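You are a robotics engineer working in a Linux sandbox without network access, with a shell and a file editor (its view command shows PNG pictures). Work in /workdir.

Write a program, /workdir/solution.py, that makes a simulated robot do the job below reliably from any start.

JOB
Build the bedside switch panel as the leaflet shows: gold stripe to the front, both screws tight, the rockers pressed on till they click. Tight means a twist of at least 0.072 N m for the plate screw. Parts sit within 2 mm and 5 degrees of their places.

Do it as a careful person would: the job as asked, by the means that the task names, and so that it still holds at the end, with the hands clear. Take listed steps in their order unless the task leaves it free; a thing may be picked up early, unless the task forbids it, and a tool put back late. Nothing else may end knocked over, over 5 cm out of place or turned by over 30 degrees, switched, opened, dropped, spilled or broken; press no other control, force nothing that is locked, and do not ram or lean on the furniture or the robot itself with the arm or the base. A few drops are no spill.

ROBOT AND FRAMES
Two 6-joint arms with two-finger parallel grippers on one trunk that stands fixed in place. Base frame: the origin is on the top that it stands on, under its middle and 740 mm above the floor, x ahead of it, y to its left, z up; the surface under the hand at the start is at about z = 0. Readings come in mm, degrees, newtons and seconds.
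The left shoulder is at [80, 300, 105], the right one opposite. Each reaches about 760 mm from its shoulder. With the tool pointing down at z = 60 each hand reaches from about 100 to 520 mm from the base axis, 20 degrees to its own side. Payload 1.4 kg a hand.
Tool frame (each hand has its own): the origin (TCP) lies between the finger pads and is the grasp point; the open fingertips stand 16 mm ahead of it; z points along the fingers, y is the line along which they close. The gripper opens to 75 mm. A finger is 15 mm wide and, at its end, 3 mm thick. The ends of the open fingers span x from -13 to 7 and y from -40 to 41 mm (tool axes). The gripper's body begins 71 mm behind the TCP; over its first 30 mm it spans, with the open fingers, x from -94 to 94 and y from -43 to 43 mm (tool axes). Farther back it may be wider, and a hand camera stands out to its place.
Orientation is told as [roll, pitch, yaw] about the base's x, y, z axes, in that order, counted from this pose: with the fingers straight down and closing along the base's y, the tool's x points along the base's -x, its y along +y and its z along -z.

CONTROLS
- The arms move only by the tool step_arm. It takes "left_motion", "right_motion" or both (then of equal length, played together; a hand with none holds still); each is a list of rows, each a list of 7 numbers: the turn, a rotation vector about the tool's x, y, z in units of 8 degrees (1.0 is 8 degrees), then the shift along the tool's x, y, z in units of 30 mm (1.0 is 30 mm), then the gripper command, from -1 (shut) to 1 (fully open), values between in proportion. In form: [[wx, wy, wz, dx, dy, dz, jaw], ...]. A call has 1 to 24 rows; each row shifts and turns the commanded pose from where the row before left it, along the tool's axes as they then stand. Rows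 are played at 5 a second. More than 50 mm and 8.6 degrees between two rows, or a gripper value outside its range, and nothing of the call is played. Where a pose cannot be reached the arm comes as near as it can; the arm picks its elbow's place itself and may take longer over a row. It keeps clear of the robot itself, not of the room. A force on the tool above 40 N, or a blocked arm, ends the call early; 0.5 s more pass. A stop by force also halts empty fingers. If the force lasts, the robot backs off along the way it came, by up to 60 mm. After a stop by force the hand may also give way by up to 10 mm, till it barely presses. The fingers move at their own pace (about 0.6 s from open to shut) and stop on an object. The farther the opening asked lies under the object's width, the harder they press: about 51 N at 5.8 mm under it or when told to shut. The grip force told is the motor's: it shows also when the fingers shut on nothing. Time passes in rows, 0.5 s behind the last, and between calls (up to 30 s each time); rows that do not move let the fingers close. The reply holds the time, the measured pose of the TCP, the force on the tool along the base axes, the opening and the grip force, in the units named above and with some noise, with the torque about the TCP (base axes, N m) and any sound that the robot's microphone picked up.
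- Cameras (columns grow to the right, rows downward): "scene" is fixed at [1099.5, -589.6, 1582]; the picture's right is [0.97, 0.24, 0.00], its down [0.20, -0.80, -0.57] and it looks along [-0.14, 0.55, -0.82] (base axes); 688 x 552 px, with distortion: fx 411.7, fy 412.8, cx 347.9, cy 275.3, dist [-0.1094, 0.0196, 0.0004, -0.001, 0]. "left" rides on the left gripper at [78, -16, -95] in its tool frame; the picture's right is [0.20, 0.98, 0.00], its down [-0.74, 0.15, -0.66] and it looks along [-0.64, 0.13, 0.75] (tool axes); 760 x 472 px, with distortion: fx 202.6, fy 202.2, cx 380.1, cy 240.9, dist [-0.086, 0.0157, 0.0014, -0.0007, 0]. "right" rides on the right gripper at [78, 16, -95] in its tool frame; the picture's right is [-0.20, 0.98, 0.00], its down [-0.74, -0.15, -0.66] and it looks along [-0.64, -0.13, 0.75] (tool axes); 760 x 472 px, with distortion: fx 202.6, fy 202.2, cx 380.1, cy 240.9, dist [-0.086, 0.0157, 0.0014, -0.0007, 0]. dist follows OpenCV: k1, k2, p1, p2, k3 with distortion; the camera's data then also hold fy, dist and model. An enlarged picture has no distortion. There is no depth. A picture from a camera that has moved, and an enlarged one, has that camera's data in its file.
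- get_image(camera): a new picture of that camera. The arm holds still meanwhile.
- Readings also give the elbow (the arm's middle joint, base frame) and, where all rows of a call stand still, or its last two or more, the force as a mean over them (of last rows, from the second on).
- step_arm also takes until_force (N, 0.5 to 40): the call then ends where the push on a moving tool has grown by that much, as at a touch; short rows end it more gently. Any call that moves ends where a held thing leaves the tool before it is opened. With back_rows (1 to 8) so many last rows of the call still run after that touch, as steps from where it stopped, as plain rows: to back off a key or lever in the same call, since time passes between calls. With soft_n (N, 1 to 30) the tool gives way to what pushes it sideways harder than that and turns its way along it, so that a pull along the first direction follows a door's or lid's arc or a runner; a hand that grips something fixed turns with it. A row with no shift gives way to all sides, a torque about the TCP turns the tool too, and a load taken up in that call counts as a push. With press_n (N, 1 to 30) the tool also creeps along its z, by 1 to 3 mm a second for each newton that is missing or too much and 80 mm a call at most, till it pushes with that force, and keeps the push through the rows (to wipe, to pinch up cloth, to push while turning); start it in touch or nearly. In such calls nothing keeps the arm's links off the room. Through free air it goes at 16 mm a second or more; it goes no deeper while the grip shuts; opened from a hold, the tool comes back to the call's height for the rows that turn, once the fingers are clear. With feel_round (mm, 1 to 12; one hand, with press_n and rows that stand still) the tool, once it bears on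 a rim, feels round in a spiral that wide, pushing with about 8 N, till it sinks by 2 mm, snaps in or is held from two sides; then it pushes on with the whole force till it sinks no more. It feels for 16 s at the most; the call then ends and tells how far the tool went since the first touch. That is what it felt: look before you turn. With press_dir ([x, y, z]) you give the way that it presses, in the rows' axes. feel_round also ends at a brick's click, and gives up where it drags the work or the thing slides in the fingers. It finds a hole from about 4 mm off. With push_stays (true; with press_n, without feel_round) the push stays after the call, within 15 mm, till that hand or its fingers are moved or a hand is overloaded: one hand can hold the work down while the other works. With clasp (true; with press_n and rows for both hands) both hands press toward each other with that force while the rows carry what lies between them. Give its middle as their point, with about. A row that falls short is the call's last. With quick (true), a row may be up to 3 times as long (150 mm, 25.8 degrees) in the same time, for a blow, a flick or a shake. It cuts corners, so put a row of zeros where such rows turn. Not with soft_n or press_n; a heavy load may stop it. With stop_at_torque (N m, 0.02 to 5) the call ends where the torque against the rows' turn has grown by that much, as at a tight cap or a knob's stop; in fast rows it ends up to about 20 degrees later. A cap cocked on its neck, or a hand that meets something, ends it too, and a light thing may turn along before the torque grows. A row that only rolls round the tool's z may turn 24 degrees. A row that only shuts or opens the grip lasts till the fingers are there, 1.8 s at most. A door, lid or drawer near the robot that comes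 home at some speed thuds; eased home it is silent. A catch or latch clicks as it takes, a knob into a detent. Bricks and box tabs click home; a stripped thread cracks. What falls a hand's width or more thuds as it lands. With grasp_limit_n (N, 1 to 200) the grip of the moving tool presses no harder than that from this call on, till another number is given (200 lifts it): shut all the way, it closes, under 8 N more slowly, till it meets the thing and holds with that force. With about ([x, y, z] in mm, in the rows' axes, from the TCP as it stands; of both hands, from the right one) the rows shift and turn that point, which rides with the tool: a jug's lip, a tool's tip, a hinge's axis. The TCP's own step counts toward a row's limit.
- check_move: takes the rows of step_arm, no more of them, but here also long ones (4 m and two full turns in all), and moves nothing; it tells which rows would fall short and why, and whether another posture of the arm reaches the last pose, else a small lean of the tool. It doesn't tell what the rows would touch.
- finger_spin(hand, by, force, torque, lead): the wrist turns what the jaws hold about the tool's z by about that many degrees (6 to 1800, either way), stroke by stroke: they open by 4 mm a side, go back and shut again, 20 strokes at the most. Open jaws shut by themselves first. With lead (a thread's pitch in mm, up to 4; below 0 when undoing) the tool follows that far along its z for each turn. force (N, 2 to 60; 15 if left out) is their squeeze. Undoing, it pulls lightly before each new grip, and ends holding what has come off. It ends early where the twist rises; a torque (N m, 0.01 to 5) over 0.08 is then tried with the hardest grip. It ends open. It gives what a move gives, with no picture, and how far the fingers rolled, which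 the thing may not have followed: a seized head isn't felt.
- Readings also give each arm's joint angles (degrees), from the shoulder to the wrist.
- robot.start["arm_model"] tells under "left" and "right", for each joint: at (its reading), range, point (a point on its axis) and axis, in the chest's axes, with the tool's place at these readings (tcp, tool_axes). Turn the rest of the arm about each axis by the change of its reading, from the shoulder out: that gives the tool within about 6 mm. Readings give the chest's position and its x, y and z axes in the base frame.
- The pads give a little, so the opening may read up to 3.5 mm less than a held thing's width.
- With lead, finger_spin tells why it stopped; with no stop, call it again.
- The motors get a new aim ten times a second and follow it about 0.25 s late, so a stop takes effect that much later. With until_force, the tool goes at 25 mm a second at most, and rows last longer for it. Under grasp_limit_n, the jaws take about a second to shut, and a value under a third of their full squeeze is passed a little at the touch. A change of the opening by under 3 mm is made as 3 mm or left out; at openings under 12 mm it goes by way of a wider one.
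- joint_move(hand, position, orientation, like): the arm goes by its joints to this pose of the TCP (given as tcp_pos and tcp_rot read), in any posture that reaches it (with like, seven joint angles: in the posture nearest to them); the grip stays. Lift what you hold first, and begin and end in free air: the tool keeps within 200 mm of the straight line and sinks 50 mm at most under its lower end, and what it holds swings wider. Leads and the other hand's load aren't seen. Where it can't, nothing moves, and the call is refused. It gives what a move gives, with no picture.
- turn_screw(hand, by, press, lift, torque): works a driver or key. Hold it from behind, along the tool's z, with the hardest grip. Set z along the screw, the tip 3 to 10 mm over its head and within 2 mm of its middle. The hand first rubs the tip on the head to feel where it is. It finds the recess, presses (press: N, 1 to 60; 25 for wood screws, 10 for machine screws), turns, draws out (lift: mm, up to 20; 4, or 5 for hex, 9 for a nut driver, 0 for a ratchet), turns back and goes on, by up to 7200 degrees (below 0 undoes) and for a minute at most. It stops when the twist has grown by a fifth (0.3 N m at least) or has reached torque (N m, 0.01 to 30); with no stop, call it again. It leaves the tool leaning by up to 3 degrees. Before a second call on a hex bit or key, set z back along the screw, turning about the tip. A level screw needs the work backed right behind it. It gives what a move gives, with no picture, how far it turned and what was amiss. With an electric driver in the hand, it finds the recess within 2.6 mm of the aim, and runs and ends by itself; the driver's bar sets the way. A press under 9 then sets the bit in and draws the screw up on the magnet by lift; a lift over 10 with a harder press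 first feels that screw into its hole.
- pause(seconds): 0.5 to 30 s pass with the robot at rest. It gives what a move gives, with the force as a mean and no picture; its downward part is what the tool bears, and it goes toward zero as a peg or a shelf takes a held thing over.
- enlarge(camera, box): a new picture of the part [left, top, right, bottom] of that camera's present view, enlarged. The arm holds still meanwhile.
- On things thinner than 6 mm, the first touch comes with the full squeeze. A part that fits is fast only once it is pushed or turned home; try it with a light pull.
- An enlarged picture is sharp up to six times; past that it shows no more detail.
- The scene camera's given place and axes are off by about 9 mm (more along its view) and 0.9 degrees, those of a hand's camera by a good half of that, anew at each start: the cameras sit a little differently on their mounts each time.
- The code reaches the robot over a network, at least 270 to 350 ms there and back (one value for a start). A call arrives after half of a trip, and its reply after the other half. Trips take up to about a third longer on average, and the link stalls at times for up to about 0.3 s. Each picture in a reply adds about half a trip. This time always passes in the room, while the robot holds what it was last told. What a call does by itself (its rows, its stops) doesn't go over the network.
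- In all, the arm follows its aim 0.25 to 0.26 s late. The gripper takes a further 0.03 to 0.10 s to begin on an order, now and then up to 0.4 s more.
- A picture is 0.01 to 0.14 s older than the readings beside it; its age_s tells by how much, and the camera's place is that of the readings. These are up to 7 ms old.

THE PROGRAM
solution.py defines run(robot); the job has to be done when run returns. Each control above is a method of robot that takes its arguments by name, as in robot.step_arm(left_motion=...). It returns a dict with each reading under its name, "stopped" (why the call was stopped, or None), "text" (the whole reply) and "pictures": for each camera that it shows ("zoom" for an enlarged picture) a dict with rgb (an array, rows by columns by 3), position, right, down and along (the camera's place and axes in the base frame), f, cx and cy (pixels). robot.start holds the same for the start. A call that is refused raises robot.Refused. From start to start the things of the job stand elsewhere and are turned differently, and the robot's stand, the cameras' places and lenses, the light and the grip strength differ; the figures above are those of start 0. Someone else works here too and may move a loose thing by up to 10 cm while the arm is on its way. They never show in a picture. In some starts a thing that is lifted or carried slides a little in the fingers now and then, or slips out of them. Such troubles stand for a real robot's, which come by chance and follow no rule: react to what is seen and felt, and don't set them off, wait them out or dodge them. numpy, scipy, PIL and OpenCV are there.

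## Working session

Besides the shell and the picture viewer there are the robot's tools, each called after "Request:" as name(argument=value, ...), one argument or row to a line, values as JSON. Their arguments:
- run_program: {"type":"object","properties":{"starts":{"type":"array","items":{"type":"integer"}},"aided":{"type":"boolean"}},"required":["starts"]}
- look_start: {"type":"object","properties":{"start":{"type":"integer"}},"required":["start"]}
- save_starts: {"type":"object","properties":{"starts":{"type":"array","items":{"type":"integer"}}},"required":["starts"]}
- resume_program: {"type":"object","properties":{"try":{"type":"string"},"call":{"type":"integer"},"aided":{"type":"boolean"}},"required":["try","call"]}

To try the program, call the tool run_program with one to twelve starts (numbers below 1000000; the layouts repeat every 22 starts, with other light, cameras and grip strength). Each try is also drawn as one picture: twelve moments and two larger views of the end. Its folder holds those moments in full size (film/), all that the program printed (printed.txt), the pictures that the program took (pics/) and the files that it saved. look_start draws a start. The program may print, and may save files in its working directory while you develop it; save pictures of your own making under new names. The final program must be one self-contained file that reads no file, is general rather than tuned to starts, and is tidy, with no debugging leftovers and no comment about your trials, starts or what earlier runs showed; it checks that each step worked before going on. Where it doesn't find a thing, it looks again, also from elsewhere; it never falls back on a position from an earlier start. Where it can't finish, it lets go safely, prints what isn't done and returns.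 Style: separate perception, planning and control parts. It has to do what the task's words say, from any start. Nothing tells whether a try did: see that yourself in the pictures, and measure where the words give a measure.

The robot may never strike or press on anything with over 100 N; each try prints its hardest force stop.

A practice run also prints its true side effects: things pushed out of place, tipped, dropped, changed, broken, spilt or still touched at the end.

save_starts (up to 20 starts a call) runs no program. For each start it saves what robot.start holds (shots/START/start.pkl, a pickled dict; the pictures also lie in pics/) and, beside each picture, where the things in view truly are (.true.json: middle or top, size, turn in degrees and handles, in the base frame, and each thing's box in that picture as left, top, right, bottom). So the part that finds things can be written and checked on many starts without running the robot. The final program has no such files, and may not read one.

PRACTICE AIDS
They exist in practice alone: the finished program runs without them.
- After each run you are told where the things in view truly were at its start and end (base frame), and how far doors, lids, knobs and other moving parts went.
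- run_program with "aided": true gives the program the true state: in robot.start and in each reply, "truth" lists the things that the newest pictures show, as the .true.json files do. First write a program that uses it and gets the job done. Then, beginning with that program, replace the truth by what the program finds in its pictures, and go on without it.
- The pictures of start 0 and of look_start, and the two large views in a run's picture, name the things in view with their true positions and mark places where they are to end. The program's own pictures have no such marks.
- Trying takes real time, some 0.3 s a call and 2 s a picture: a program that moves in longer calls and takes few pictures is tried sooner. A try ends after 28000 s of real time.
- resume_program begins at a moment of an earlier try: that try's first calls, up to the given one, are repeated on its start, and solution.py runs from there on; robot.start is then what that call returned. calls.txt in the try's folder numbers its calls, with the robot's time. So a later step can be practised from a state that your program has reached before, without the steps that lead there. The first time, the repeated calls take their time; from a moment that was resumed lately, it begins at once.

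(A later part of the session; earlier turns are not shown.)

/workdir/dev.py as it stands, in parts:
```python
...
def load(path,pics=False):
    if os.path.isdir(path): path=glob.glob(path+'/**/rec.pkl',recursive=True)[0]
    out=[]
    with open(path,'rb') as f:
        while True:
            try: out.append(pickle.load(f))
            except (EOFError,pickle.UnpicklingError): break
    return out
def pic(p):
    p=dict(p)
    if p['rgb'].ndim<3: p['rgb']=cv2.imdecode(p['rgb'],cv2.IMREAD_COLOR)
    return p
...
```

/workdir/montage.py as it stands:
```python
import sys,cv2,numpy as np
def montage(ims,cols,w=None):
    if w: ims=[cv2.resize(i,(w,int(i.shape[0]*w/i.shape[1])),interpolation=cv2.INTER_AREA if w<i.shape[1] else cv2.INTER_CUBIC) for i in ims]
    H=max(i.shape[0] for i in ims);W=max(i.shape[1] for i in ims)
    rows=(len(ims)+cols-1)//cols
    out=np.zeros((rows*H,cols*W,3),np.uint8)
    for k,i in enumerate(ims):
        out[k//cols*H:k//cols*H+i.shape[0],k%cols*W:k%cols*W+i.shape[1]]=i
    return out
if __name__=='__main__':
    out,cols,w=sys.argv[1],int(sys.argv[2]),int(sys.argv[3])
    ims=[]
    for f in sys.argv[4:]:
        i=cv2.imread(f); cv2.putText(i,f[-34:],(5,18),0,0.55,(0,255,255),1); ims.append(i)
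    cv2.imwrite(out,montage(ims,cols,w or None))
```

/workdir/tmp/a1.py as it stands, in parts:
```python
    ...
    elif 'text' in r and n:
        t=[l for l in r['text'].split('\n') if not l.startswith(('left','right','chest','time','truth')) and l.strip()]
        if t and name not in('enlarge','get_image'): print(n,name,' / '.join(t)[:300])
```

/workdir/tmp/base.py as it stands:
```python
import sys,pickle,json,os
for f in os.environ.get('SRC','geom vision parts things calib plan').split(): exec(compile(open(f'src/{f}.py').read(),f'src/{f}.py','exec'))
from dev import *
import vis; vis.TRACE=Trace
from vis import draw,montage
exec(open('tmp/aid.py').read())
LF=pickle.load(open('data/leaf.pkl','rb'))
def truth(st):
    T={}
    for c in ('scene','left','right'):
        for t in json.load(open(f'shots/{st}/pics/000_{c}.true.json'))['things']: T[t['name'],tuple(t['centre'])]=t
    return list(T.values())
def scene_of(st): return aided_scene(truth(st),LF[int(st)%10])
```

```bash
cd /workdir && cat src/arm.py tmp/x5.py tmp/x6.py tmp/x0.py tmp/aid.py mkx.sh src/devlog.py
```

```text
# ======================================================================================
# Control: one arm with its camera
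# ======================================================================================


class Trouble(Exception):
    """A step did not go as it should."""


class Shot:
    """Pictures taken from one posture of an arm."""

    def __init__(self, q, lag, pictures):
        self.q, self.lag, self.pictures, self.camera = q, lag, pictures, None


class Arm:
    """Moves in true poses: it allows for the calibration and leads each joint through its friction."""

    FRICTION = np.array([0.42, 1.5, 0.9, 0.9, 0.9, 0.9])
    STIFFNESS = np.radians([80.0, 80.0, 80.0, 10.0, 10.0, 10.0])
    LEAST_STEP = np.array([0.08, 0.08, 0.15, 0.05, 0.07, 0.12])

    def __init__(self, robot, side):
        self.robot, self.side = robot, side
        self.kinematics = Kinematics(side)
        self.body = Body(self.kinematics)
        self.note(robot.start)
        self.frame = Picture(robot.start["pictures"][side])
        self.calibration = Calibration(self.kinematics, inv(self.kinematics.forward(self.q)) @ self.frame.told)
        self.survey = Survey(self.calibration)
        self.command, self.in_step, self.opening = self.q, False, self.width
        self.leads = np.array([-self.FRICTION, self.FRICTION])
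        self.load, self.strain = np.zeros((0, 4)), np.zeros(6)

    def note(self, reply):
        def reading(name):
            return reply[f"{self.side}_{name}"]
        self.q = self.kinematics.inverse(reading_pose(reading("tcp_pos"), reading("tcp_rot")))[0]
        self.width, self.force = reading("width"), np.array(reading("wrist_force"))
        self.stopped, self.text = reply.get("stopped"), reply.get("text", "")

    @property
    def lag(self):
        return self.command - self.q

    @property
    def tool(self):
        return self.calibration.tool(self.q, self.lag)

    def room(self, q, obstacles, width, load=None):
        """The arm's clearance at these joint readings."""
        true = q + self.calibration.error(q, np.zeros(6))
        return self.body.clearance(true, width, obstacles, self.load if load is None else load, self.calibration.seat)

    def reaches(self, T, obstacles, width, rise=0.0, spare=0.0, load=None):
        """Whether the tool can stand at T, and `rise` above it, with some room to spare."""
        back, offsets = inv(self.calibration.seat), self.calibration.values[0]
        postures = []
        for dz in {0.0, rise}:
            q, left = self.kinematics.inverse(back @ shifted(T, (0, 0, dz)))
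            low, high = Kinematics.LOW + np.maximum(offsets, 0), Kinematics.HIGH + np.minimum(offsets, 0)
            if min((q - low).min(), (high - q).min(), (left - 8.0) * 0.7) < 2.0 + spare:
                return False
            postures.append(q)
        load = self.load if load is None else load
        return all(self.body.clearance(q, width, obstacles, load, self.calibration.seat) > spare for q in postures)

    # ---- pictures

    def aim(self, shot):
        """Place a shot's pictures by the present calibration."""
        tool = self.calibration.tool(shot.q, shot.lag)
        shot.camera = tool @ self.calibration.lens
        for picture in shot.pictures:
            picture.pose, picture.hidden_by = shot.camera, [(hand_shape(max(self.width, 0)), tool)]
        return shot

    def look(self, *regions):
        """One picture for each region: an enlargement round its points, or the whole view for None."""
        pictures = []
        self.frame.pose = self.tool @ self.calibration.lens
        for points in regions:
            if points is None:
                data = self.robot.get_image(camera=self.side)["pictures"][self.side]
            else:
                uv = self.frame.project(points)
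                low = np.clip(uv.min(0) - 3, 0, self.frame.size - 40)
                high = np.clip(uv.max(0) + 3, low + 40, self.frame.size)
                data = self.robot.enlarge(camera=self.side, box=[int(v) for v in (*low, *high)])["pictures"]["zoom"]
            pictures.append(Picture(data))
        self.q = self.kinematics.inverse(pictures[-1].told @ inv(self.calibration.mount))[0]
        return self.aim(Shot(self.q, self.lag, pictures))

    # ---- commands

    def resume(self):
        """Make the commanded pose known again; the hand must be in free air."""
        if not self.in_step:
            T = self.kinematics.forward(self.q)
            self.command = self.q
            self.note(self.robot.joint_move(hand=self.side, position=T[:3, 3].tolist(),
                                            orientation=reading_angles(T).tolist()))
            self.in_step = True

    def send(self, commands, **options):
        """Play commanded joint angles, one row each or as many as their step needs. False if it was stopped."""
        rows, last = [], self.command
        for q in commands:
            a, b = self.kinematics.forward(last), self.kinematics.forward(q)
            v = twist(inv(a) @ b)
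            count = int(max(np.linalg.norm(v[:3]) / 46, np.linalg.norm(v[3:]) / 8.2)) + 1
            for i in range(count):
                v = twist(inv(blend(a, b, i / count)) @ blend(a, b, (i + 1) / count))
                rows.append([*(v[3:] / 8).tolist(), *(v[:3] / 30).tolist(), float(np.clip(self.opening / 37.5 - 1, -1, 1))])
            last = q
        for part in np.array_split(np.array(rows), -(-len(rows) // 24)):
            self.note(self.robot.step_arm(**{f"{self.side}_motion": part.tolist()}, **options))
            if self.stopped:
                self.command, self.strain, self.in_step = self.q, np.zeros(6), False
                return False
        self.command = last
        return True

    def drive(self, path, speed, strains=None, **options):
        """Follow joint angles at about `speed` mm a row, slowing toward the end; `strains` lead them against a load."""
        loaded = strains is not None
        strains = np.broadcast_to(strains if loaded else 0.0, np.shape(path))
        path, strains = np.vstack([self.q, path]), np.vstack([strains[:1], strains])
        length = row_cost(self.kinematics, path)
        marks, step = [length[-1]], min(speed, 2.0)
        while marks[-1] > step:
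            marks.append(marks[-1] - step)
            step = min(speed, 2.2 * step, max(marks[-1] / 1.6, 6.0))
        lead = np.clip(self.lag - self.strain, *self.leads)
        at, commands, run, before = self.q.copy(), [], np.zeros(6), self.strain
        for i, mark in enumerate(marks[::-1]):
            q = np.array([np.interp(mark, length, column) for column in path.T])
            step = (q - at) * (np.abs(q - at) > self.LEAST_STEP)
            lead = np.where(step == 0, lead, self.leads[(step > 0) * 1, range(6)])
            run = np.where(step * run < 0, step, run + step)
            at = np.where(np.abs(run) > self.LEAST_STEP, q, at)
            self.strain = np.array([np.interp(mark, length, column) for column in strains.T])
            fading = max(0.0, 1 - (i + 1) / min(3, len(marks)))
            commands.append(np.clip(at + lead + self.strain + fading * (before - self.strain), Kinematics.LOW - 1, Kinematics.HIGH + 1))
        done = self.send(commands + commands[-1:], **options)
        for j in np.flatnonzero((done and not loaded) & (np.abs(run) > 1.5) & (np.abs(self.lag - lead) < 0.6)):
            self.leads[int(run[j] > 0), j] += 0.25 * (self.lag[j] - lead[j])
        return done

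    def travel(self, T, obstacles, speed=36.0):
        """Go to a pose through free air."""
        self.resume()
        way = find_way(self.q, self.calibration.joints(T), lambda q: self.room(q, obstacles, max(self.width, self.opening)))
        if way is None:
            raise Trouble(f"the {self.side} arm has no free way")
        if not self.drive(way, speed):
            raise Trouble(f"the {self.side} arm {self.stopped}")

    def glide(self, T, speed=8.0, **options):
        """Go straight to a pose."""
        here = self.calibration.tool(self.q)
        count = int(np.linalg.norm(T[:3, 3] - here[:3, 3]) / 8) + 2
        way = np.array([self.calibration.joints(blend(here, T, t)) for t in np.linspace(0, 1, count)])
        return self.drive(way[1:], speed, **options)

    def miss(self, T, point):
        """Shift of a point of the tool, and turn, that are still to go."""
        here = self.tool
        return np.r_[apply(T, point) - apply(here, point), rotvec(T[:3, :3] @ here[:3, :3].T)]

    def jacobian(self, point, q=None):
        q = self.q if q is None else q
        pivots, axes, tool = self.kinematics.frames(q + self.calibration.error(q, self.lag))
        return turning(pivots, axes, apply(tool, point))

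    def bias(self, load, point, q=None):
        """How far the command must lead the joints for a point of the tool to give this force (and moment, N mm)."""
        J = self.jacobian(point, q)
        return (J[:3] * 180 / np.pi).T @ load[:3] / 1000 / self.STIFFNESS + J[3:len(load)].T @ load[3:] / 1000 / self.STIFFNESS

    def give(self, direction):
        """Millimetres that the fingertips give way along a direction for each newton."""
        return direction @ self.jacobian(TIP)[:3] @ self.bias(direction, TIP)

    def bear(self, forces, point):
        """Give these forces, one a row, with a point of the tool that is in touch or nearly."""
        strains = [self.bias(np.array(force, float), point) for force in forces]
        leads = [np.where(s > 0, self.leads[1], -self.leads[0]) * np.tanh(s / 0.7) for s in strains]
        self.strain = strains[-1]
        return self.send([self.q + s + lead for s, lead in zip(strains, leads)])

    def fingers(self, opening, **options):
        self.opening = opening
        return self.send([self.command] * 2, **options)
def resumed(robot,path):
    st=restore(robot,open(path,'rb').read());return st
def check(b,arm,thing,box):
    kind=thing.kind;T=box@thing.seat
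    shot=arm.look(None if kind in(GRID,COVER) else apply(T,kind.corners*1.5))
    f=spot(arm.calibration,shot,kind.shape,T,2,3)
    b.robot.note('check',kind=kind.name,guess=T,fit=f.pose,support=f.support,amount=f.amount,camera=shot.camera,tool=arm.tool,width=arm.width)
def fit_part(b,arm,kind,i,extra=None):
    sc=b.scene
    thing=min([t for t in sc.things if t.kind is kind and t.seat is None],key=lambda t:t.pose[1,3])
    placing,held=b.fetch(arm,thing,kind.seats[i])
    box,held=b.insert(arm,thing,placing,held)
    if extra: extra(box,held)
    thing.seat=placing.seat;b.release(arm,placing.grip.width+(4 if placing.short else 8))
    check(b,arm,thing,box);checkpoint(b.robot,b);print(kind.name,i,'done at',b.robot.n)
def heard(t): return [l for l in t.split('\n') if not l.startswith(('left','right','chest','time'))]

def at129(robot):
    robot=Rec(robot);robot.n=129;b,=resumed(robot,'/workdir/runs/015_start0/ck_129.pkl');sc=b.scene
    fresh=aided_scene([dict(name='grid frame',centre=(519,-310),foot_top_z=(14,),yaw=91)],None);sc.fixtures=fresh.fixtures
    for t in sc.things:
        if t.kind is SWITCH and t.seat is not None: t.seat=shifted(t.seat,1.9*Z)
        if t.kind is SCREW: t.pose=shifted(t.pose,(1,3,0))
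    return robot,b
def spin(b,arm,**kw):
    r=b.robot.finger_spin(hand=arm.side,**kw);arm.note(r);arm.command=arm.q;arm.in_step=False;arm.opening=arm.width
    print('spin',kw,r['time_s'],heard(r['text']),arm.width,r['left_torque']);return r
def run(robot):
    robot,b=at129(robot);ST=stations(b.yard);sc=b.scene;arm=b.left
    try:
        for i in range(2,5): fit_part(b,b.left,SWITCH,i)
        fit_part(b,b.left,JACK,0)
        fit_part(b,b.left,SOCKET,0)
        b.move_box(ST['M90']);checkpoint(robot,b);print('M90',robot.n)
        fit_part(b,b.right,COVER,0)
        b.use(arm);b.see_box(arm,8,4)
        thing=min([t for t in sc.things if t.kind is SCREW],key=lambda t:t.pose[1,3])
        placing,held=b.fetch(arm,thing,SCREW.seats[1]);checkpoint(robot,b,thing,placing,held)
        box,held=b.insert(arm,thing,placing,held);checkpoint(robot,b,thing,placing,held,box);print('screw in',robot.n)
        near=apply(box@placing.seat,[(-15,-15,10),(15,15,10),(-15,15,30),(15,-15,30)])
        off=lambda:apply(inv(box@placing.seat),apply(arm.tool,TIP)).round(1)
        arm.look(near);print(off())
        for k in range(3):
            spin(b,arm,by=360,force=15,lead=0.8);print(off());arm.look(near)
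    except Trouble as e: print(e)

def tool(p,yaw=0,lean=0,swing=0):
    return pose(p,rot('z',yaw)@rot('y',-lean)@rot('x',swing)@DOWN)
def quick_cal(b,a,TR):
    side=a.side;sg=a.kinematics.sign;c=a.calibration;a.resume();ob=b.scene.obstacles();b.use(a)
    p=a.tool[:3,3];a.glide(tool((p[0]+20,p[1],190),0,15),30);S=[]
    for T in (tool((430,sg*300,220),0,25),tool((430,sg*260,200),-sg*40,20),pose((470,sg*250,200),rot('y',-20)@rot('z',-sg*100)@DOWN),pose((490,sg*200,200),rot('z',-sg*20)@rot('y',-20)@rot('x',-sg*20)@rot('z',-sg*100)@DOWN)):
        a.travel(T,ob);S.append(a.look(None))
    for o in S: o.pictures[0].pose=c.lens;o.pictures[0].hidden_by=[]
    f=locate(hand_shape(75),np.eye(4),[o.pictures[0] for o in S],lattice(x=(9,3),y=(9,1.5),z=(9,3)),1.5,[5,5,5,.7,.7,.7])
    a.survey.add_fingers(c.lens,f);a.survey.adjust()
    SH={'wall box':box_shape(),'grid frame':grid_shape(),'cover plate':cover_shape()}
    todo=[(0,'grid frame'),(1,'grid frame'),(1,'cover plate'),(0,'cover plate'),(2,'cover plate'),(2,'grid frame'),(3,'wall box'),(0,'wall box'),(1,'wall box')] if side=='right' else [(3,'wall box'),(0,'wall box'),(1,'wall box'),(2,'wall box')]
    for j,(i,name) in enumerate(todo):
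        o=a.aim(S[i]);T=a.survey.places.get(name,TR[name])
        sd=np.sqrt(np.diag(c.doubt(o.q,o.lag,T[:3,3])))
        off=lattice(x=(27,3),y=(27,3),z=(16,4),yaw=(4,2),roll=(3,3),pitch=(3,3)) if j==0 else lattice(x=(15,2.5),y=(15,2.5),z=(6,3),yaw=(3,1.5))
        f=locate(SH[name],T,o.pictures,off,2.5,[20]*3+[5]*3 if j==0 else np.maximum(sd*2,[8,8,2,.5,.5,2]))
        if f.support>.45 and f.amount>25: a.survey.add(name,TR[name][2,3],o,f);a.survey.adjust()
    return [a.aim(o).pictures[0] for o in S]
def aided_start(robot,cls):
    b=cls(robot);TR={t['name']:tpose(t) for t in robot.start['truth']}
    b.scene=aided_scene(robot.start['truth'],flat_pose(305,0,0,90))
    P=quick_cal(b,b.left,TR)+quick_cal(b,b.right,TR)
    f=locate(leaflet_shape(),flat_pose(305,0,0,90),P,lattice(x=(20,4),y=(60,4),yaw=(6,1.5)),3,[50,50,.3,.1,.1,5])
    b.scene.leaflet=flat_pose(*f.pose[:2,3],0,yaw_of(f.pose));print('leaflet',state_of(f.pose).round(),round(f.support,2))
    b.yard=Yard(b.scene,b.arms)
    return b

KINDS={k.name:k for k in (TERMINAL,GRID,SWITCH,JACK,SOCKET,COVER,ROCKER)}
def tpose(t): return flat_pose(t['centre'][0],t['centre'][1],t['foot_top_z'][0],t['yaw'])
def aided_scene(truth,leaflet):
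    s=Scene();s.leaflet=leaflet
    for t in truth:
        if t['name']=='wall box': s.box=tpose(t)
        elif t['name'] in KINDS: s.things.append(Thing(KINDS[t['name']],tpose(t)))
    g=[t for t in s.things if t.kind is GRID][0].pose
    dy=-50 if g[1,3]<-345 else 0
    s.trays=[flat_pose(475.5,315+dy,0,90),g@pose((0,36.5,-14))]
    s.things+=[Thing(SCREW,flat_pose(375,y+dy,4,0)) for y in (326,368)]
    s.fixtures=[(pose((372,422+dy,0)),both(17),both(17),(0,47)),(pose((372,422+dy,0)),both(12),both(12),(0,137)),(pose((375,347+dy,0)),both(11),both(35),(0,16)),(pose((250,560,0)),both(150),both(95),(0,80))]
    return s
def stations(yard):
    return dict(R0=Station(yard,0,{1:(7,6),2:(14,10)}),L0=Station(yard,0,{0:(12,9),2:(20,14)}),M90=Station(yard,90,{2:(26,12),1:(30,15)}))
#!/bin/bash
cat src/geom.py src/vision.py src/parts.py src/things.py src/calib.py src/plan.py src/plan2.py src/plan3.py src/arm.py src/bench.py $(ls src/build.py 2>/dev/null) src/devlog.py tmp/aid.py tmp/x0.py "$@" > solution.py; python3 -m pyflakes solution.py 2>/dev/null | head; python3 -c "import solution"

import pickle as _pickle, os as _os
class Rec:
    """dev: wraps the robot and records all replies"""
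    def __init__(self, robot):
        self._r = robot; self.start = robot.start; self.Refused = robot.Refused; self.n = 0
        self._f = open('rec.pkl', 'wb'); self._save('start', {}, robot.start)
    def _save(self, name, kw, r):
        d = dict(r)
        if d.get('pictures'):
            d['pictures'] = {c: {k: (cv2.imencode('.png', v, [cv2.IMWRITE_PNG_COMPRESSION, 1])[1] if k == 'rgb' else v) for k, v in p.items()} for c, p in d['pictures'].items()}
        _pickle.dump((self.n, name, kw, d, time.time()), self._f); self._f.flush()
    def note(self, what, **kw):
        _pickle.dump((self.n, 'note:' + what, kw, {}, time.time()), self._f); self._f.flush()
    def __getattr__(self, name):
        def call(**kw):
            self.n += 1
            r = getattr(self._r, name)(**kw)
            self._save(name, kw, r)
            return r
        return call
class _P(_pickle.Pickler):
    def persistent_id(self,o):
        if isinstance(o,Rec): return ('robot',)
        if isinstance(o,Kind): return ('kind',[k for k,v in globals().items() if v is o and k.isupper()][0])
        if isinstance(o,Grip):
            for k,v in globals().items():
                if isinstance(v,Kind) and k.isupper() and o in v.grips: return ('grip',k,v.grips.index(o))
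        if isinstance(o,type) and globals().get(o.__name__) is o: return ('class',o.__name__)
def checkpoint(robot,*state):
    with open(f'ck_{robot.n}.pkl','wb') as f: _P(f).dump(state)
def restore(robot,data):
    import io
    class U(_pickle.Unpickler):
        def persistent_load(self,p):
            return robot if p[0]=='robot' else globals()[p[1]].grips[p[2]] if p[0]=='grip' else globals()[p[1]]
    return U(io.BytesIO(data)).load()
```

```bash
cd /workdir && sed -i "s/if not l.startswith(('left','right','chest','time','truth')) and l.strip()/if not l.startswith(('left','right','chest','time','truth','stops so far')) and l.strip()/" tmp/a1.py && ./py tmp/a1.py runs/021_start0 185 260 | cut -c1-220 | head -70; ./py tmp/a2.py runs/021_start0 3 500 211 216 223 228 232 238
```

```text
186 insert 7.0 -1.0 0.1 15.9 > 1.0 -0.3 13.9 > 2.3 1.4 11.0 > 1.9 0.8 8.6
189 check switch mod | 1.2 0.7 -0.6 -0.2 -0.0 -0.1 | sup 0.69 201
189 choice switch module 90.0 -10.0 [0. 0.] 7.0 None False
192 sight switch mod | 3.0 -1.3 0.3 0.1 0.4 -0.0 | sup 0.6 217
197 held switch mod | -0.1 1.8 -1.2 0.3 -0.9 0.7 | sup 0.58 178
200 held switch mod | 0.2 0.4 1.2 1.9 -0.2 -0.5 | sup 0.58 157
200 seat switch mod | -0.7 0.7 -0.5 0.0 0.5 0.1 | sup 0.65 1235
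202 held switch mod | -0.2 -0.9 -0.3 -2.3 0.5 0.2 | sup 0.58 178
202 seat switch mod | -0.8 0.4 0.7 -0.5 -0.0 -0.1 | sup 0.67 1046
206 insert 7.0 -0.8 -1.0 15.1 > 1.1 -0.2 12.0 > 2.5 0.5 9.3 > 2.8 -0.1 8.3
209 check switch mod | 1.8 0.3 0.0 0.2 0.1 -0.1 | sup 0.69 204
209 choice telephone jack module 90.0 -10.0 [0. 0.] 7.0 (0, 0) [285. 330.   0.]
211 sight telephone  | 0.1 -0.6 -0.6 -0.5 -0.7 -0.7 | sup 0.54 469
214 step_arm stopped in row 1 (left hand): the force on the tool passed its limit at 40 N (the readings are from after the stop); the commanded pose is now the measured one
216 held telephone  | 0.1 -2.9 0.7 -3.4 -1.5 -0.6 | sup 0.66 459
223 sight telephone  | -1.3 -5.4 -0.1 -0.7 0.1 2.3 | sup 0.64 234
228 held telephone  | -0.2 -0.4 1.3 -2.4 0.7 1.0 | sup 0.64 190
230 held telephone  | 0.1 -0.7 0.3 -0.9 -0.1 -0.1 | sup 0.71 190
230 seat telephone  | 0.7 0.7 0.5 -0.3 0.4 -0.0 | sup 0.65 1162
232 held telephone  | -0.4 -0.1 0.4 0.1 1.0 0.3 | sup 0.65 180
232 seat telephone  | -1.9 0.5 -0.5 -0.0 -0.4 -0.2 | sup 0.62 970
235 insert 7.0 -0.8 -0.9 15.3 > 0.9 -1.0 13.2 > 1.2 -0.9 12.9 > 1.2 -0.9 12.9
238 held telephone  | 0.2 -0.2 -0.0 -0.3 -0.4 -0.8 | sup 0.61 182
238 seat telephone  | 0.4 -0.1 -0.4 -0.0 -0.1 -0.2 | sup 0.61 1021
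241 insert 7.0 0.4 1.6 23.0 > 0.3 2.5 16.2 > 0.8 -1.4 14.9 > 0.8 -1.4 14.9
244 held telephone  | 0.1 -0.0 0.2 -0.0 -0.2 0.1 | sup 0.65 195
244 seat telephone  | -0.6 -0.5 0.1 0.3 -0.0 -0.2 | sup 0.66 981
247 insert 7.0 -0.9 0.6 17.9 > 3.1 -1.0 18.1 > 3.7 0.3 17.7 > 3.7 0.3 17.7
250 held telephone  | 0.1 -0.1 -0.1 -0.3 -0.3 -0.1 | sup 0.65 189
250 seat telephone  | 0.5 -0.1 0.0 -0.1 0.0 0.0 | sup 0.65 1032
253 insert 7.0 -0.8 2.5 21.7 > 2.2 1.6 17.0 > 1.1 -0.7 14.5 > 1.1 -0.7 14.5
256 held telephone  | -0.2 0.0 0.0 0.0 0.5 0.3 | sup 0.66 185
256 seat telephone  | -0.5 -0.3 0.3 -0.0 -0.2 -0.1 | sup 0.61 945
259 insert 7.0 -0.4 -1.2 14.9 > 1.1 -2.0 13.1 > 1.4 -1.5 13.2 > 1.4 -1.5 13.2
```

```bash
cd /workdir && cat src/geom.py src/calib.py
```

```text
import heapq
import itertools
import time

import cv2
import numpy as np
from scipy import ndimage
from scipy.optimize import least_squares
from scipy.spatial import ConvexHull
from scipy.spatial.transform import Rotation

# ======================================================================================
# Geometry and kinematics (mm and degrees; poses are 4 x 4 matrices)
# ======================================================================================

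DOWN = np.diag([-1.0, 1.0, -1.0])
X, Y, Z = np.eye(3)


def unit(v):
    return v / (np.linalg.norm(v, axis=-1, keepdims=True) + 1e-12)


def dot(a, b):
    return np.einsum("...i,...i->...", a, b)


def rot(axis, degrees):
    """Rotation matrix about a coordinate axis ('x', 'y' or 'z')."""
    c, s = np.cos(np.radians(degrees)), np.sin(np.radians(degrees))
    i, j = {"x": (1, 2), "y": (2, 0), "z": (0, 1)}[axis]
    R = np.eye(3)
    R[i, i], R[i, j], R[j, i], R[j, j] = c, -s, s, c
    return R


def from_rotvec(degrees):
    return cv2.Rodrigues(np.radians(np.asarray(degrees, float)))[0]


def rotvec(R):
    return np.degrees(Rotation.from_matrix(R[:3, :3]).as_rotvec())


def pose(p=(0, 0, 0), R=None):
    T = np.eye(4)
    T[:3, 3] = p
    if R is not None:
        T[:3, :3] = R
    return T


def flat_pose(x, y, z, yaw):
    return pose((x, y, z), rot("z", yaw))


def inv(T):
    return pose(-T[:3, :3].T @ T[:3, 3], T[:3, :3].T)


def apply(T, points):
    return np.asarray(points, float) @ T[:3, :3].T + T[:3, 3]


def shifted(T, d):
    return pose(T[:3, 3] + d, T[:3, :3])


def yaw_of(T):
    return np.degrees(np.arctan2(T[1, 0] - T[0, 1], T[0, 0] + T[1, 1]))


def tilt_of(T):
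    return np.degrees(np.arccos(np.clip(abs(T[2, 2]), 0, 1)))


def wrap(degrees, period=360.0):
    return (degrees + period / 2) % period - period / 2


def twist(T):
    """Shift and rotation vector of a pose, as six numbers."""
    return np.r_[T[:3, 3], rotvec(T)]


def from_twist(v):
    return pose(v[:3], from_rotvec(v[3:]))


def blend(A, B, t):
    """The pose at fraction t of the straight way from A to B."""
    turn = rotvec(A[:3, :3].T @ B[:3, :3])
    return pose(A[:3, 3] + t * (B[:3, 3] - A[:3, 3]), A[:3, :3] @ from_rotvec(t * turn))


def spread(a, b, step):
    count = int(np.ceil(np.linalg.norm(np.subtract(b, a)) / step)) + 1
    return np.linspace(a, b, max(count, 2))


def reading_pose(position, angles):
    return pose(position, rot("z", angles[2]) @ rot("y", angles[1]) @ rot("x", angles[0]) @ DOWN)


def reading_angles(T):
    return Rotation.from_matrix(T[:3, :3] @ DOWN).as_euler("xyz", degrees=True)


class Kinematics:
    """One arm: base turn, shoulder, elbow, wrist pitch, wrist swing and tool roll."""

    LOW = np.array([-148.0, -88.0, 2.0, -88.0, 2.0, -118.0])
    HIGH = np.array([173.0, 118.0, 175.0, 88.0, 178.0, 118.0])
    MASSES = np.array([0.0, 1.5, 1.0, 0.35, 0.0, 0.7])
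    SHOULDER = (20.0, 105.0)
    UPPER, FORE, WRIST, HAND, OFFSET = 264.0, (245.0, 60.0), 74.0, 166.3, 44.0

    def __init__(self, side):
        self.sign = 1.0 if side == "left" else -1.0
        self.base = np.array([60.0, 300.0 * self.sign, 0.0])

    def frames(self, q):
        """Point and axis of each joint, and the tool's pose."""
        s = self.sign
        R1 = rot("z", -s * q[0])
        R2 = R1 @ rot("y", q[1])
        R3 = R2 @ rot("y", q[2] - 90)
        R4 = R3 @ rot("y", q[3] - 90)
        R5 = R4 @ rot("x", s * (q[4] - 90))
        R6 = R5 @ rot("z", s * q[5])
        p2 = self.base + R1 @ [self.SHOULDER[0], 0, self.SHOULDER[1]]
        p3 = p2 + R2[:, 2] * self.UPPER
        p4 = p3 + R3 @ [self.FORE[0], 0, self.FORE[1]]
        p5 = p4 - R4[:, 2] * self.WRIST
        tcp = p5 + R6 @ [-self.OFFSET, 0, -self.HAND]
        points = np.array([self.base, p2, p3, p4, p5, p5])
        axes = np.array([-s * R1[:, 2], R1[:, 1], R1[:, 1], R1[:, 1], s * R4[:, 0], s * R5[:, 2]])
        return points, axes, pose(tcp, R6 @ DOWN)

    def forward(self, q):
        return self.frames(q)[2]

    def gravity(self, q):
        """Rough torque of the links' weight on each joint, in N m."""
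        points, axes, tool = self.frames(q)
        centres = np.array([points[1], (points[1] + 2 * points[2]) / 3, (points[2] + 2 * points[3]) / 3,
                            points[4], points[4], apply(tool, (-38, 0, -100))])
        pulls = np.cumsum((self.MASSES[:, None] * centres)[::-1], 0)[::-1] - np.cumsum(self.MASSES[::-1])[::-1, None] * points
        return dot(np.cross(pulls, (0, 0, -0.00981)), axes)

    def inverse(self, T):
        """Joint angles (elbow up) and the reach left over in mm, negative when out of reach."""
        s = self.sign
        x, z = T[:3, 0], T[:3, 2]
        p5 = T[:3, 3] - self.OFFSET * x - self.HAND * z - self.base
        heading = np.arctan2(p5[1], p5[0])
        out = np.array([np.cos(heading), np.sin(heading), 0.0])
        side = np.array([-out[1], out[0], 0.0])
        lean = np.arctan2(z @ out, -z[2])
        swing = np.arcsin(np.clip(z @ side, -1, 1))
        axis5 = np.cos(lean) * out + [0, 0, np.sin(lean)]
        roll = np.arctan2(np.cross(axis5, -x) @ -z, axis5 @ -x)
        r = p5 @ out - self.WRIST * np.sin(lean) - self.SHOULDER[0]
        h = p5[2] + self.WRIST * np.cos(lean) - self.SHOULDER[1]
        fore, span = np.hypot(*self.FORE), np.hypot(r, h)
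        bend = np.arccos(np.clip((span ** 2 - self.UPPER ** 2 - fore ** 2) / (2 * self.UPPER * fore), -1, 1))
        q2 = np.arctan2(r, h) - np.arctan2(fore * np.sin(bend), self.UPPER + fore * np.cos(bend))
        q3 = bend + np.arctan2(self.FORE[1], self.FORE[0])
        q = np.degrees([-s * heading, q2, q3, np.pi - lean - q2 - q3, np.pi / 2 + s * swing, s * roll])
        return q, self.UPPER + fore - span

    def margin(self, T):
        """Room left at this pose, in degrees, to the nearest joint limit or the stretched elbow."""
        q, spare = self.inverse(T)
        return min((q - self.LOW).min(), (self.HIGH - q).min(), (spare - 8.0) * 0.7)


class Calibration:
    """What one arm's readings leave out: joint offsets, give and play, the seat of the base and of the camera."""

    # Rows: offsets (deg), give (deg per N m), play with the motor's push, play with gravity, base, camera.
    MEAN = np.array([[0, 0, 0, 0, 0, 0], [0, 0.05, 0.04, 0.35, 0.3, 0.02], [-0.18, -0.06, -0.01, -0.03, -0.07, -0.07],
                     [0, 0, 0, 0.15, 0.12, 0.08], [0, 0, -1, 0, -0.8, 0], [0, 0, 0, 0, 0, 0]], float)
    SPREAD = np.array([[0.5, 0.6, 0.6, 3.0, 1.5, 2.0], [0.01, 0.02, 0.03, 0.12, 0.15, 0.1], [0.03] * 6,
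                       [0.01, 0.01, 0.01, 0.15, 0.06, 0.05], [12, 5, 4, 0.2, 0.35, 0.05], [4, 4, 4, 0.6, 0.6, 0.6]])
    JITTER = np.array([0.07, 0.03, 0.03, 0.07, 0.05, 0.05])

    def __init__(self, kinematics, mount):
        self.kinematics, self.mount = kinematics, mount
        self.values = self.MEAN.copy()
        self.covariance = np.diag(self.SPREAD.ravel() ** 2)

    def terms(self, q, lag):
        load = self.kinematics.gravity(q)
        return np.array([np.ones(6), load, np.tanh(lag / 0.2), np.tanh(load / 0.05)])

    def error(self, q, lag):
        """True joint angles less the read ones; lag is how far the command leads each joint."""
        return (self.terms(q, lag) * self.values[:4]).sum(0)

    @property
    def seat(self):
        foot = pose(self.kinematics.base)
        return foot @ from_twist(self.values[4]) @ inv(foot)

    @property
    def lens(self):
        """The camera's pose in the tool's frame."""
        return self.mount @ from_twist(self.values[5])

    def tool(self, q, lag=np.zeros(6)):
        return self.seat @ self.kinematics.forward(q + self.error(q, lag))

    def joints(self, T):
        """The joint readings that put the tool truly at T."""
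        q = self.kinematics.inverse(inv(self.seat) @ T)[0]
        return q - self.error(q - self.values[0], np.zeros(6))

    def slopes(self, q, lag, point):
        """How a point that rides with the camera moves and turns with each of the 36 values."""
        terms, seat = self.terms(q, lag), self.seat
        pivots, axes, tool = self.kinematics.frames(q + (terms * self.values[:4]).sum(0))
        camera = seat @ tool @ self.lens
        joints = turning(apply(seat, pivots), axes @ seat[:3, :3].T, point)
        return np.hstack([joints * t for t in terms] + [moving(pose(self.kinematics.base), point), moving(camera, point)])

    def doubt(self, q, lag, point):
        """Covariance of the pose of a thing at this point, as the camera would see it."""
        J = self.slopes(q, lag, point)
        return J @ self.covariance @ J.T + (J[:, :6] * self.JITTER ** 2) @ J[:, :6].T


def turning(pivots, axes, point):
    """Shift and turn (6 x n) at a point for one degree about each axis."""
    return np.hstack([np.cross(axes, point - pivots) * np.pi / 180, axes]).T


def moving(T, point):
    """Shift and turn (6 x 6) at a point for a millimetre along, and a degree about, each axis of T."""
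    return np.hstack([np.vstack([T[:3, :3], np.zeros((3, 3))]), turning(T[:3, 3], T[:3, :3].T, point)])


class Survey:
    """Adjusts an arm's calibration, and the places of the things it has seen, to all of its sightings."""

    FLOOR = np.diag([0.2, 0.2, 0.2, 0.06, 0.06, 0.04]) ** 2
    LEVEL = np.array([300.0, 300.0, 0.15, 0.05, 0.05, 100.0])

    def __init__(self, calibration):
        self.calibration = calibration
        self.places, self.firsts, self.sightings, self.grips = {}, {}, [], []

    def add(self, key, level, shot, fit):
        """A thing that lies flat at this level, and has not moved since it got this key, was fitted in a shot."""
        if key not in self.places:
            self.places[key] = self.firsts[key] = flat_pose(*fit.pose[:2, 3], level, yaw_of(fit.pose))
        self.sightings.append((key, shot.q, shot.lag, inv(shot.camera) @ fit.pose, fit.covariance))

    def add_fingers(self, lens, fit):
        """The fingers were fitted in the tool's frame, with the camera taken to sit at `lens`."""
        self.grips.append((inv(lens) @ fit.pose, fit.covariance + np.diag([0.3, 0.15, 0.3, 0.15, 0.3, 0.2]) ** 2))

    def adjust(self, rounds=3):
        c, keys = self.calibration, list(self.places)
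        size = 36 + 6 * len(keys)
        for _ in range(rounds):
            weights = np.r_[c.SPREAD.ravel(), np.tile(self.LEVEL, len(keys))] ** -2.0
            away = np.concatenate([(c.values - c.MEAN).ravel()] + [difference(self.places[k], self.firsts[k]) for k in keys])
            normal, pull = np.diag(weights), -weights * away
            for columns, J, misfit, covariance in self.equations(keys):
                W = np.linalg.inv(covariance)
                W /= max(1.0, np.sqrt(misfit @ W @ misfit / 16.0))
                normal[np.ix_(columns, columns)] += J.T @ W @ J
                pull[columns] -= J.T @ W @ misfit
            covariance = np.linalg.solve(normal, np.eye(size))
            step = covariance @ pull
            c.values, c.covariance = c.values + step[:36].reshape(6, 6), covariance[:36, :36]
            for i, key in enumerate(keys):
                self.places[key] = nudged(self.places[key], step[36 + 6 * i:42 + 6 * i])

    def equations(self, keys):
        c = self.calibration
        home = np.array([0.0, 25.0, 76.0, 79.0, 90.0, 0.0])
        at = c.tool(home)[:3, 3]
        yield np.arange(30), c.slopes(home, np.zeros(6), at)[:3, :30], at - c.kinematics.forward(home)[:3, 3], 9.0 * np.eye(3)
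        for seen, covariance in self.grips:
            yield np.arange(30, 36), moving(c.lens, np.zeros(3)), twist(c.lens @ seen), covariance
        for key, q, lag, seen, covariance in self.sightings:
            T = c.tool(q, lag) @ c.lens @ seen
            J = c.slopes(q, lag, T[:3, 3])
            columns = np.r_[:36, 36 + 6 * keys.index(key) + np.arange(6)]
            noise = 4 * covariance + self.FLOOR + (J[:, :6] * c.JITTER ** 2) @ J[:, :6].T
            yield columns, np.hstack([J, -np.eye(6)]), difference(T, self.places[key]), noise


def spot(calibration, shot, shape, guess, shift, turn, others=()):
    """Fit a thing that lies flat within about `shift` mm and `turn` degrees of the guess."""
    doubt = calibration.doubt(shot.q, shot.lag, guess[:3, 3]) + np.diag([shift, shift, 0.5, 0.3, 0.3, turn]) ** 2
    reach = np.sqrt(np.diag(doubt)) * 1.4
    pic = shot.pictures[0]
    step = max(1.0, reach[0] / 9, 2.0 * np.linalg.norm(guess[:3, 3] - pic.pose[:3, 3]) / pic.focal[0])
    swing = min(2.5, np.degrees(step / min(np.abs(shape.corners[:, :2]).max(), 100)))
    offsets = lattice(x=(reach[0], step), y=(reach[1], step), z=(reach[2] - step / 2, 1.3 * step), yaw=(reach[5] - swing / 2, swing))
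    return locate(shape, guess, shot.pictures, offsets, step, doubt, others)


def spot_held(shot, shape, tool, held, shift):
    """Fit a thing between the fingers, where it may have slid or swung by about `shift` mm."""
    grip = inv(held)
    shape, turn = Shape().add(shape, held), 1.5 * shift
    frame = np.kron(np.eye(2), tool[:3, :3])
    spread_ = np.array([shift, 0.7 * shift, shift, 0.5 * turn, turn, 0.5 * turn])
    offsets = lattice(x=(shift, 1), y=(shift, 1), z=(shift, 1), pitch=(turn - 1, 2.5)) @ frame.T
    fit = locate(shape, tool, shot.pictures, offsets, 1.0, frame @ np.diag(spread_ ** 2) @ frame.T)
    fit.pose = fit.pose @ inv(grip)
    return fit
```

View /workdir/tmp/m1.png

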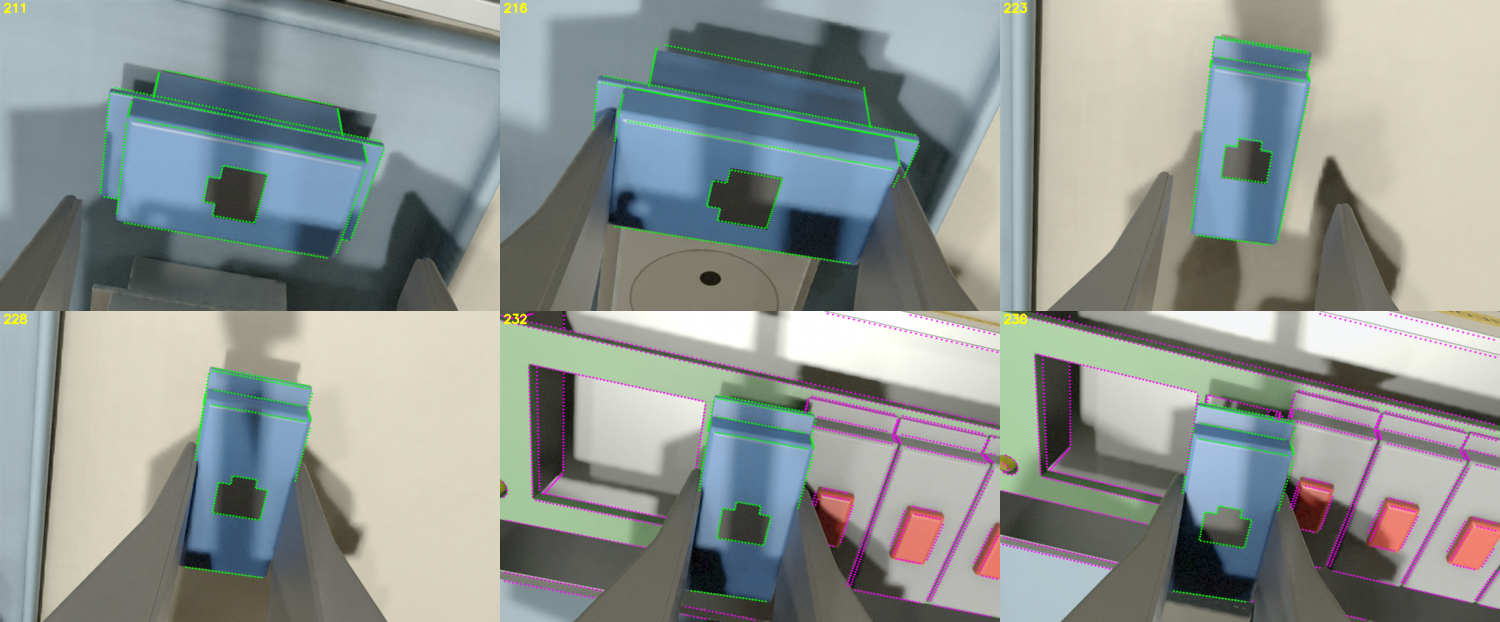

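```bash
cd /workdir && cat > tmp/z1.py <<'E'
import sys
from dev import *
import cv2,numpy as np
L=load('runs/021_start0');P={x[0]:x for x in L if x[3].get('pictures')}
ims=[]
for n in (238,244,250,202):
    p=pic(list(P[n][3]['pictures'].values())[0]);im=p['rgb'][:,:,::-1]
    print(im.shape)
    im=(255*(im/255.)**0.55).astype(np.uint8)
    h,w=im.shape[:2]
    ims.append(cv2.resize(im,(750,int(750*h/w)),interpolation=cv2.INTER_CUBIC))
h=min(i.shape[0] for i in ims);ims=[i[:h] for i in ims]
cv2.imwrite('tmp/m1.png',np.vstack([np.hstack(ims[:2]),np.hstack(ims[2:])]))
E
./py tmp/z1.py; cat dev.py show.py; ls runs/021_start0 | head -30
```

```text
(473, 760, 3)
(473, 760, 3)
(473, 760, 3)
(473, 760, 3)
import pickle,glob,cv2,numpy as np,os
np.set_printoptions(precision=2,suppress=True,linewidth=190)
def load(path,pics=False):
    if os.path.isdir(path): path=glob.glob(path+'/**/rec.pkl',recursive=True)[0]
    out=[]
    with open(path,'rb') as f:
        while True:
            try: out.append(pickle.load(f))
            except (EOFError,pickle.UnpicklingError): break
    return out
def pic(p):
    p=dict(p)
    if p['rgb'].ndim<3: p['rgb']=cv2.imdecode(p['rgb'],cv2.IMREAD_COLOR)
    return p
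def save(name,rgb): cv2.imwrite(name,rgb[...,::-1])
def head(path):
    return open(path).read().split("\nif __name__")[0]
import sys
from dev import *
from montage import montage
def show(run,ns,cols=3,w=None,out='tmp/m1.png'):
    L={x[0]:x for x in load(run) if x[3].get('pictures')}
    ims=[]
    for n in ns:
        if n not in L: continue
        for c,p in L[n][3]['pictures'].items():
            i=pic(p)['rgb'][...,::-1].copy();cv2.putText(i,f'{n} {c}',(5,18),0,0.55,(0,255,255),1);ims.append(i)
    cv2.imwrite(out,montage(ims,cols,w))
if __name__=='__main__':
    show(sys.argv[1],[int(a) for a in sys.argv[4:]],int(sys.argv[2]),int(sys.argv[3]) or None)
calls.txt
ck_159.pkl
ck_189.pkl
ck_209.pkl
film
film.png
pics
printed.txt
rec.pkl
solution.py
```

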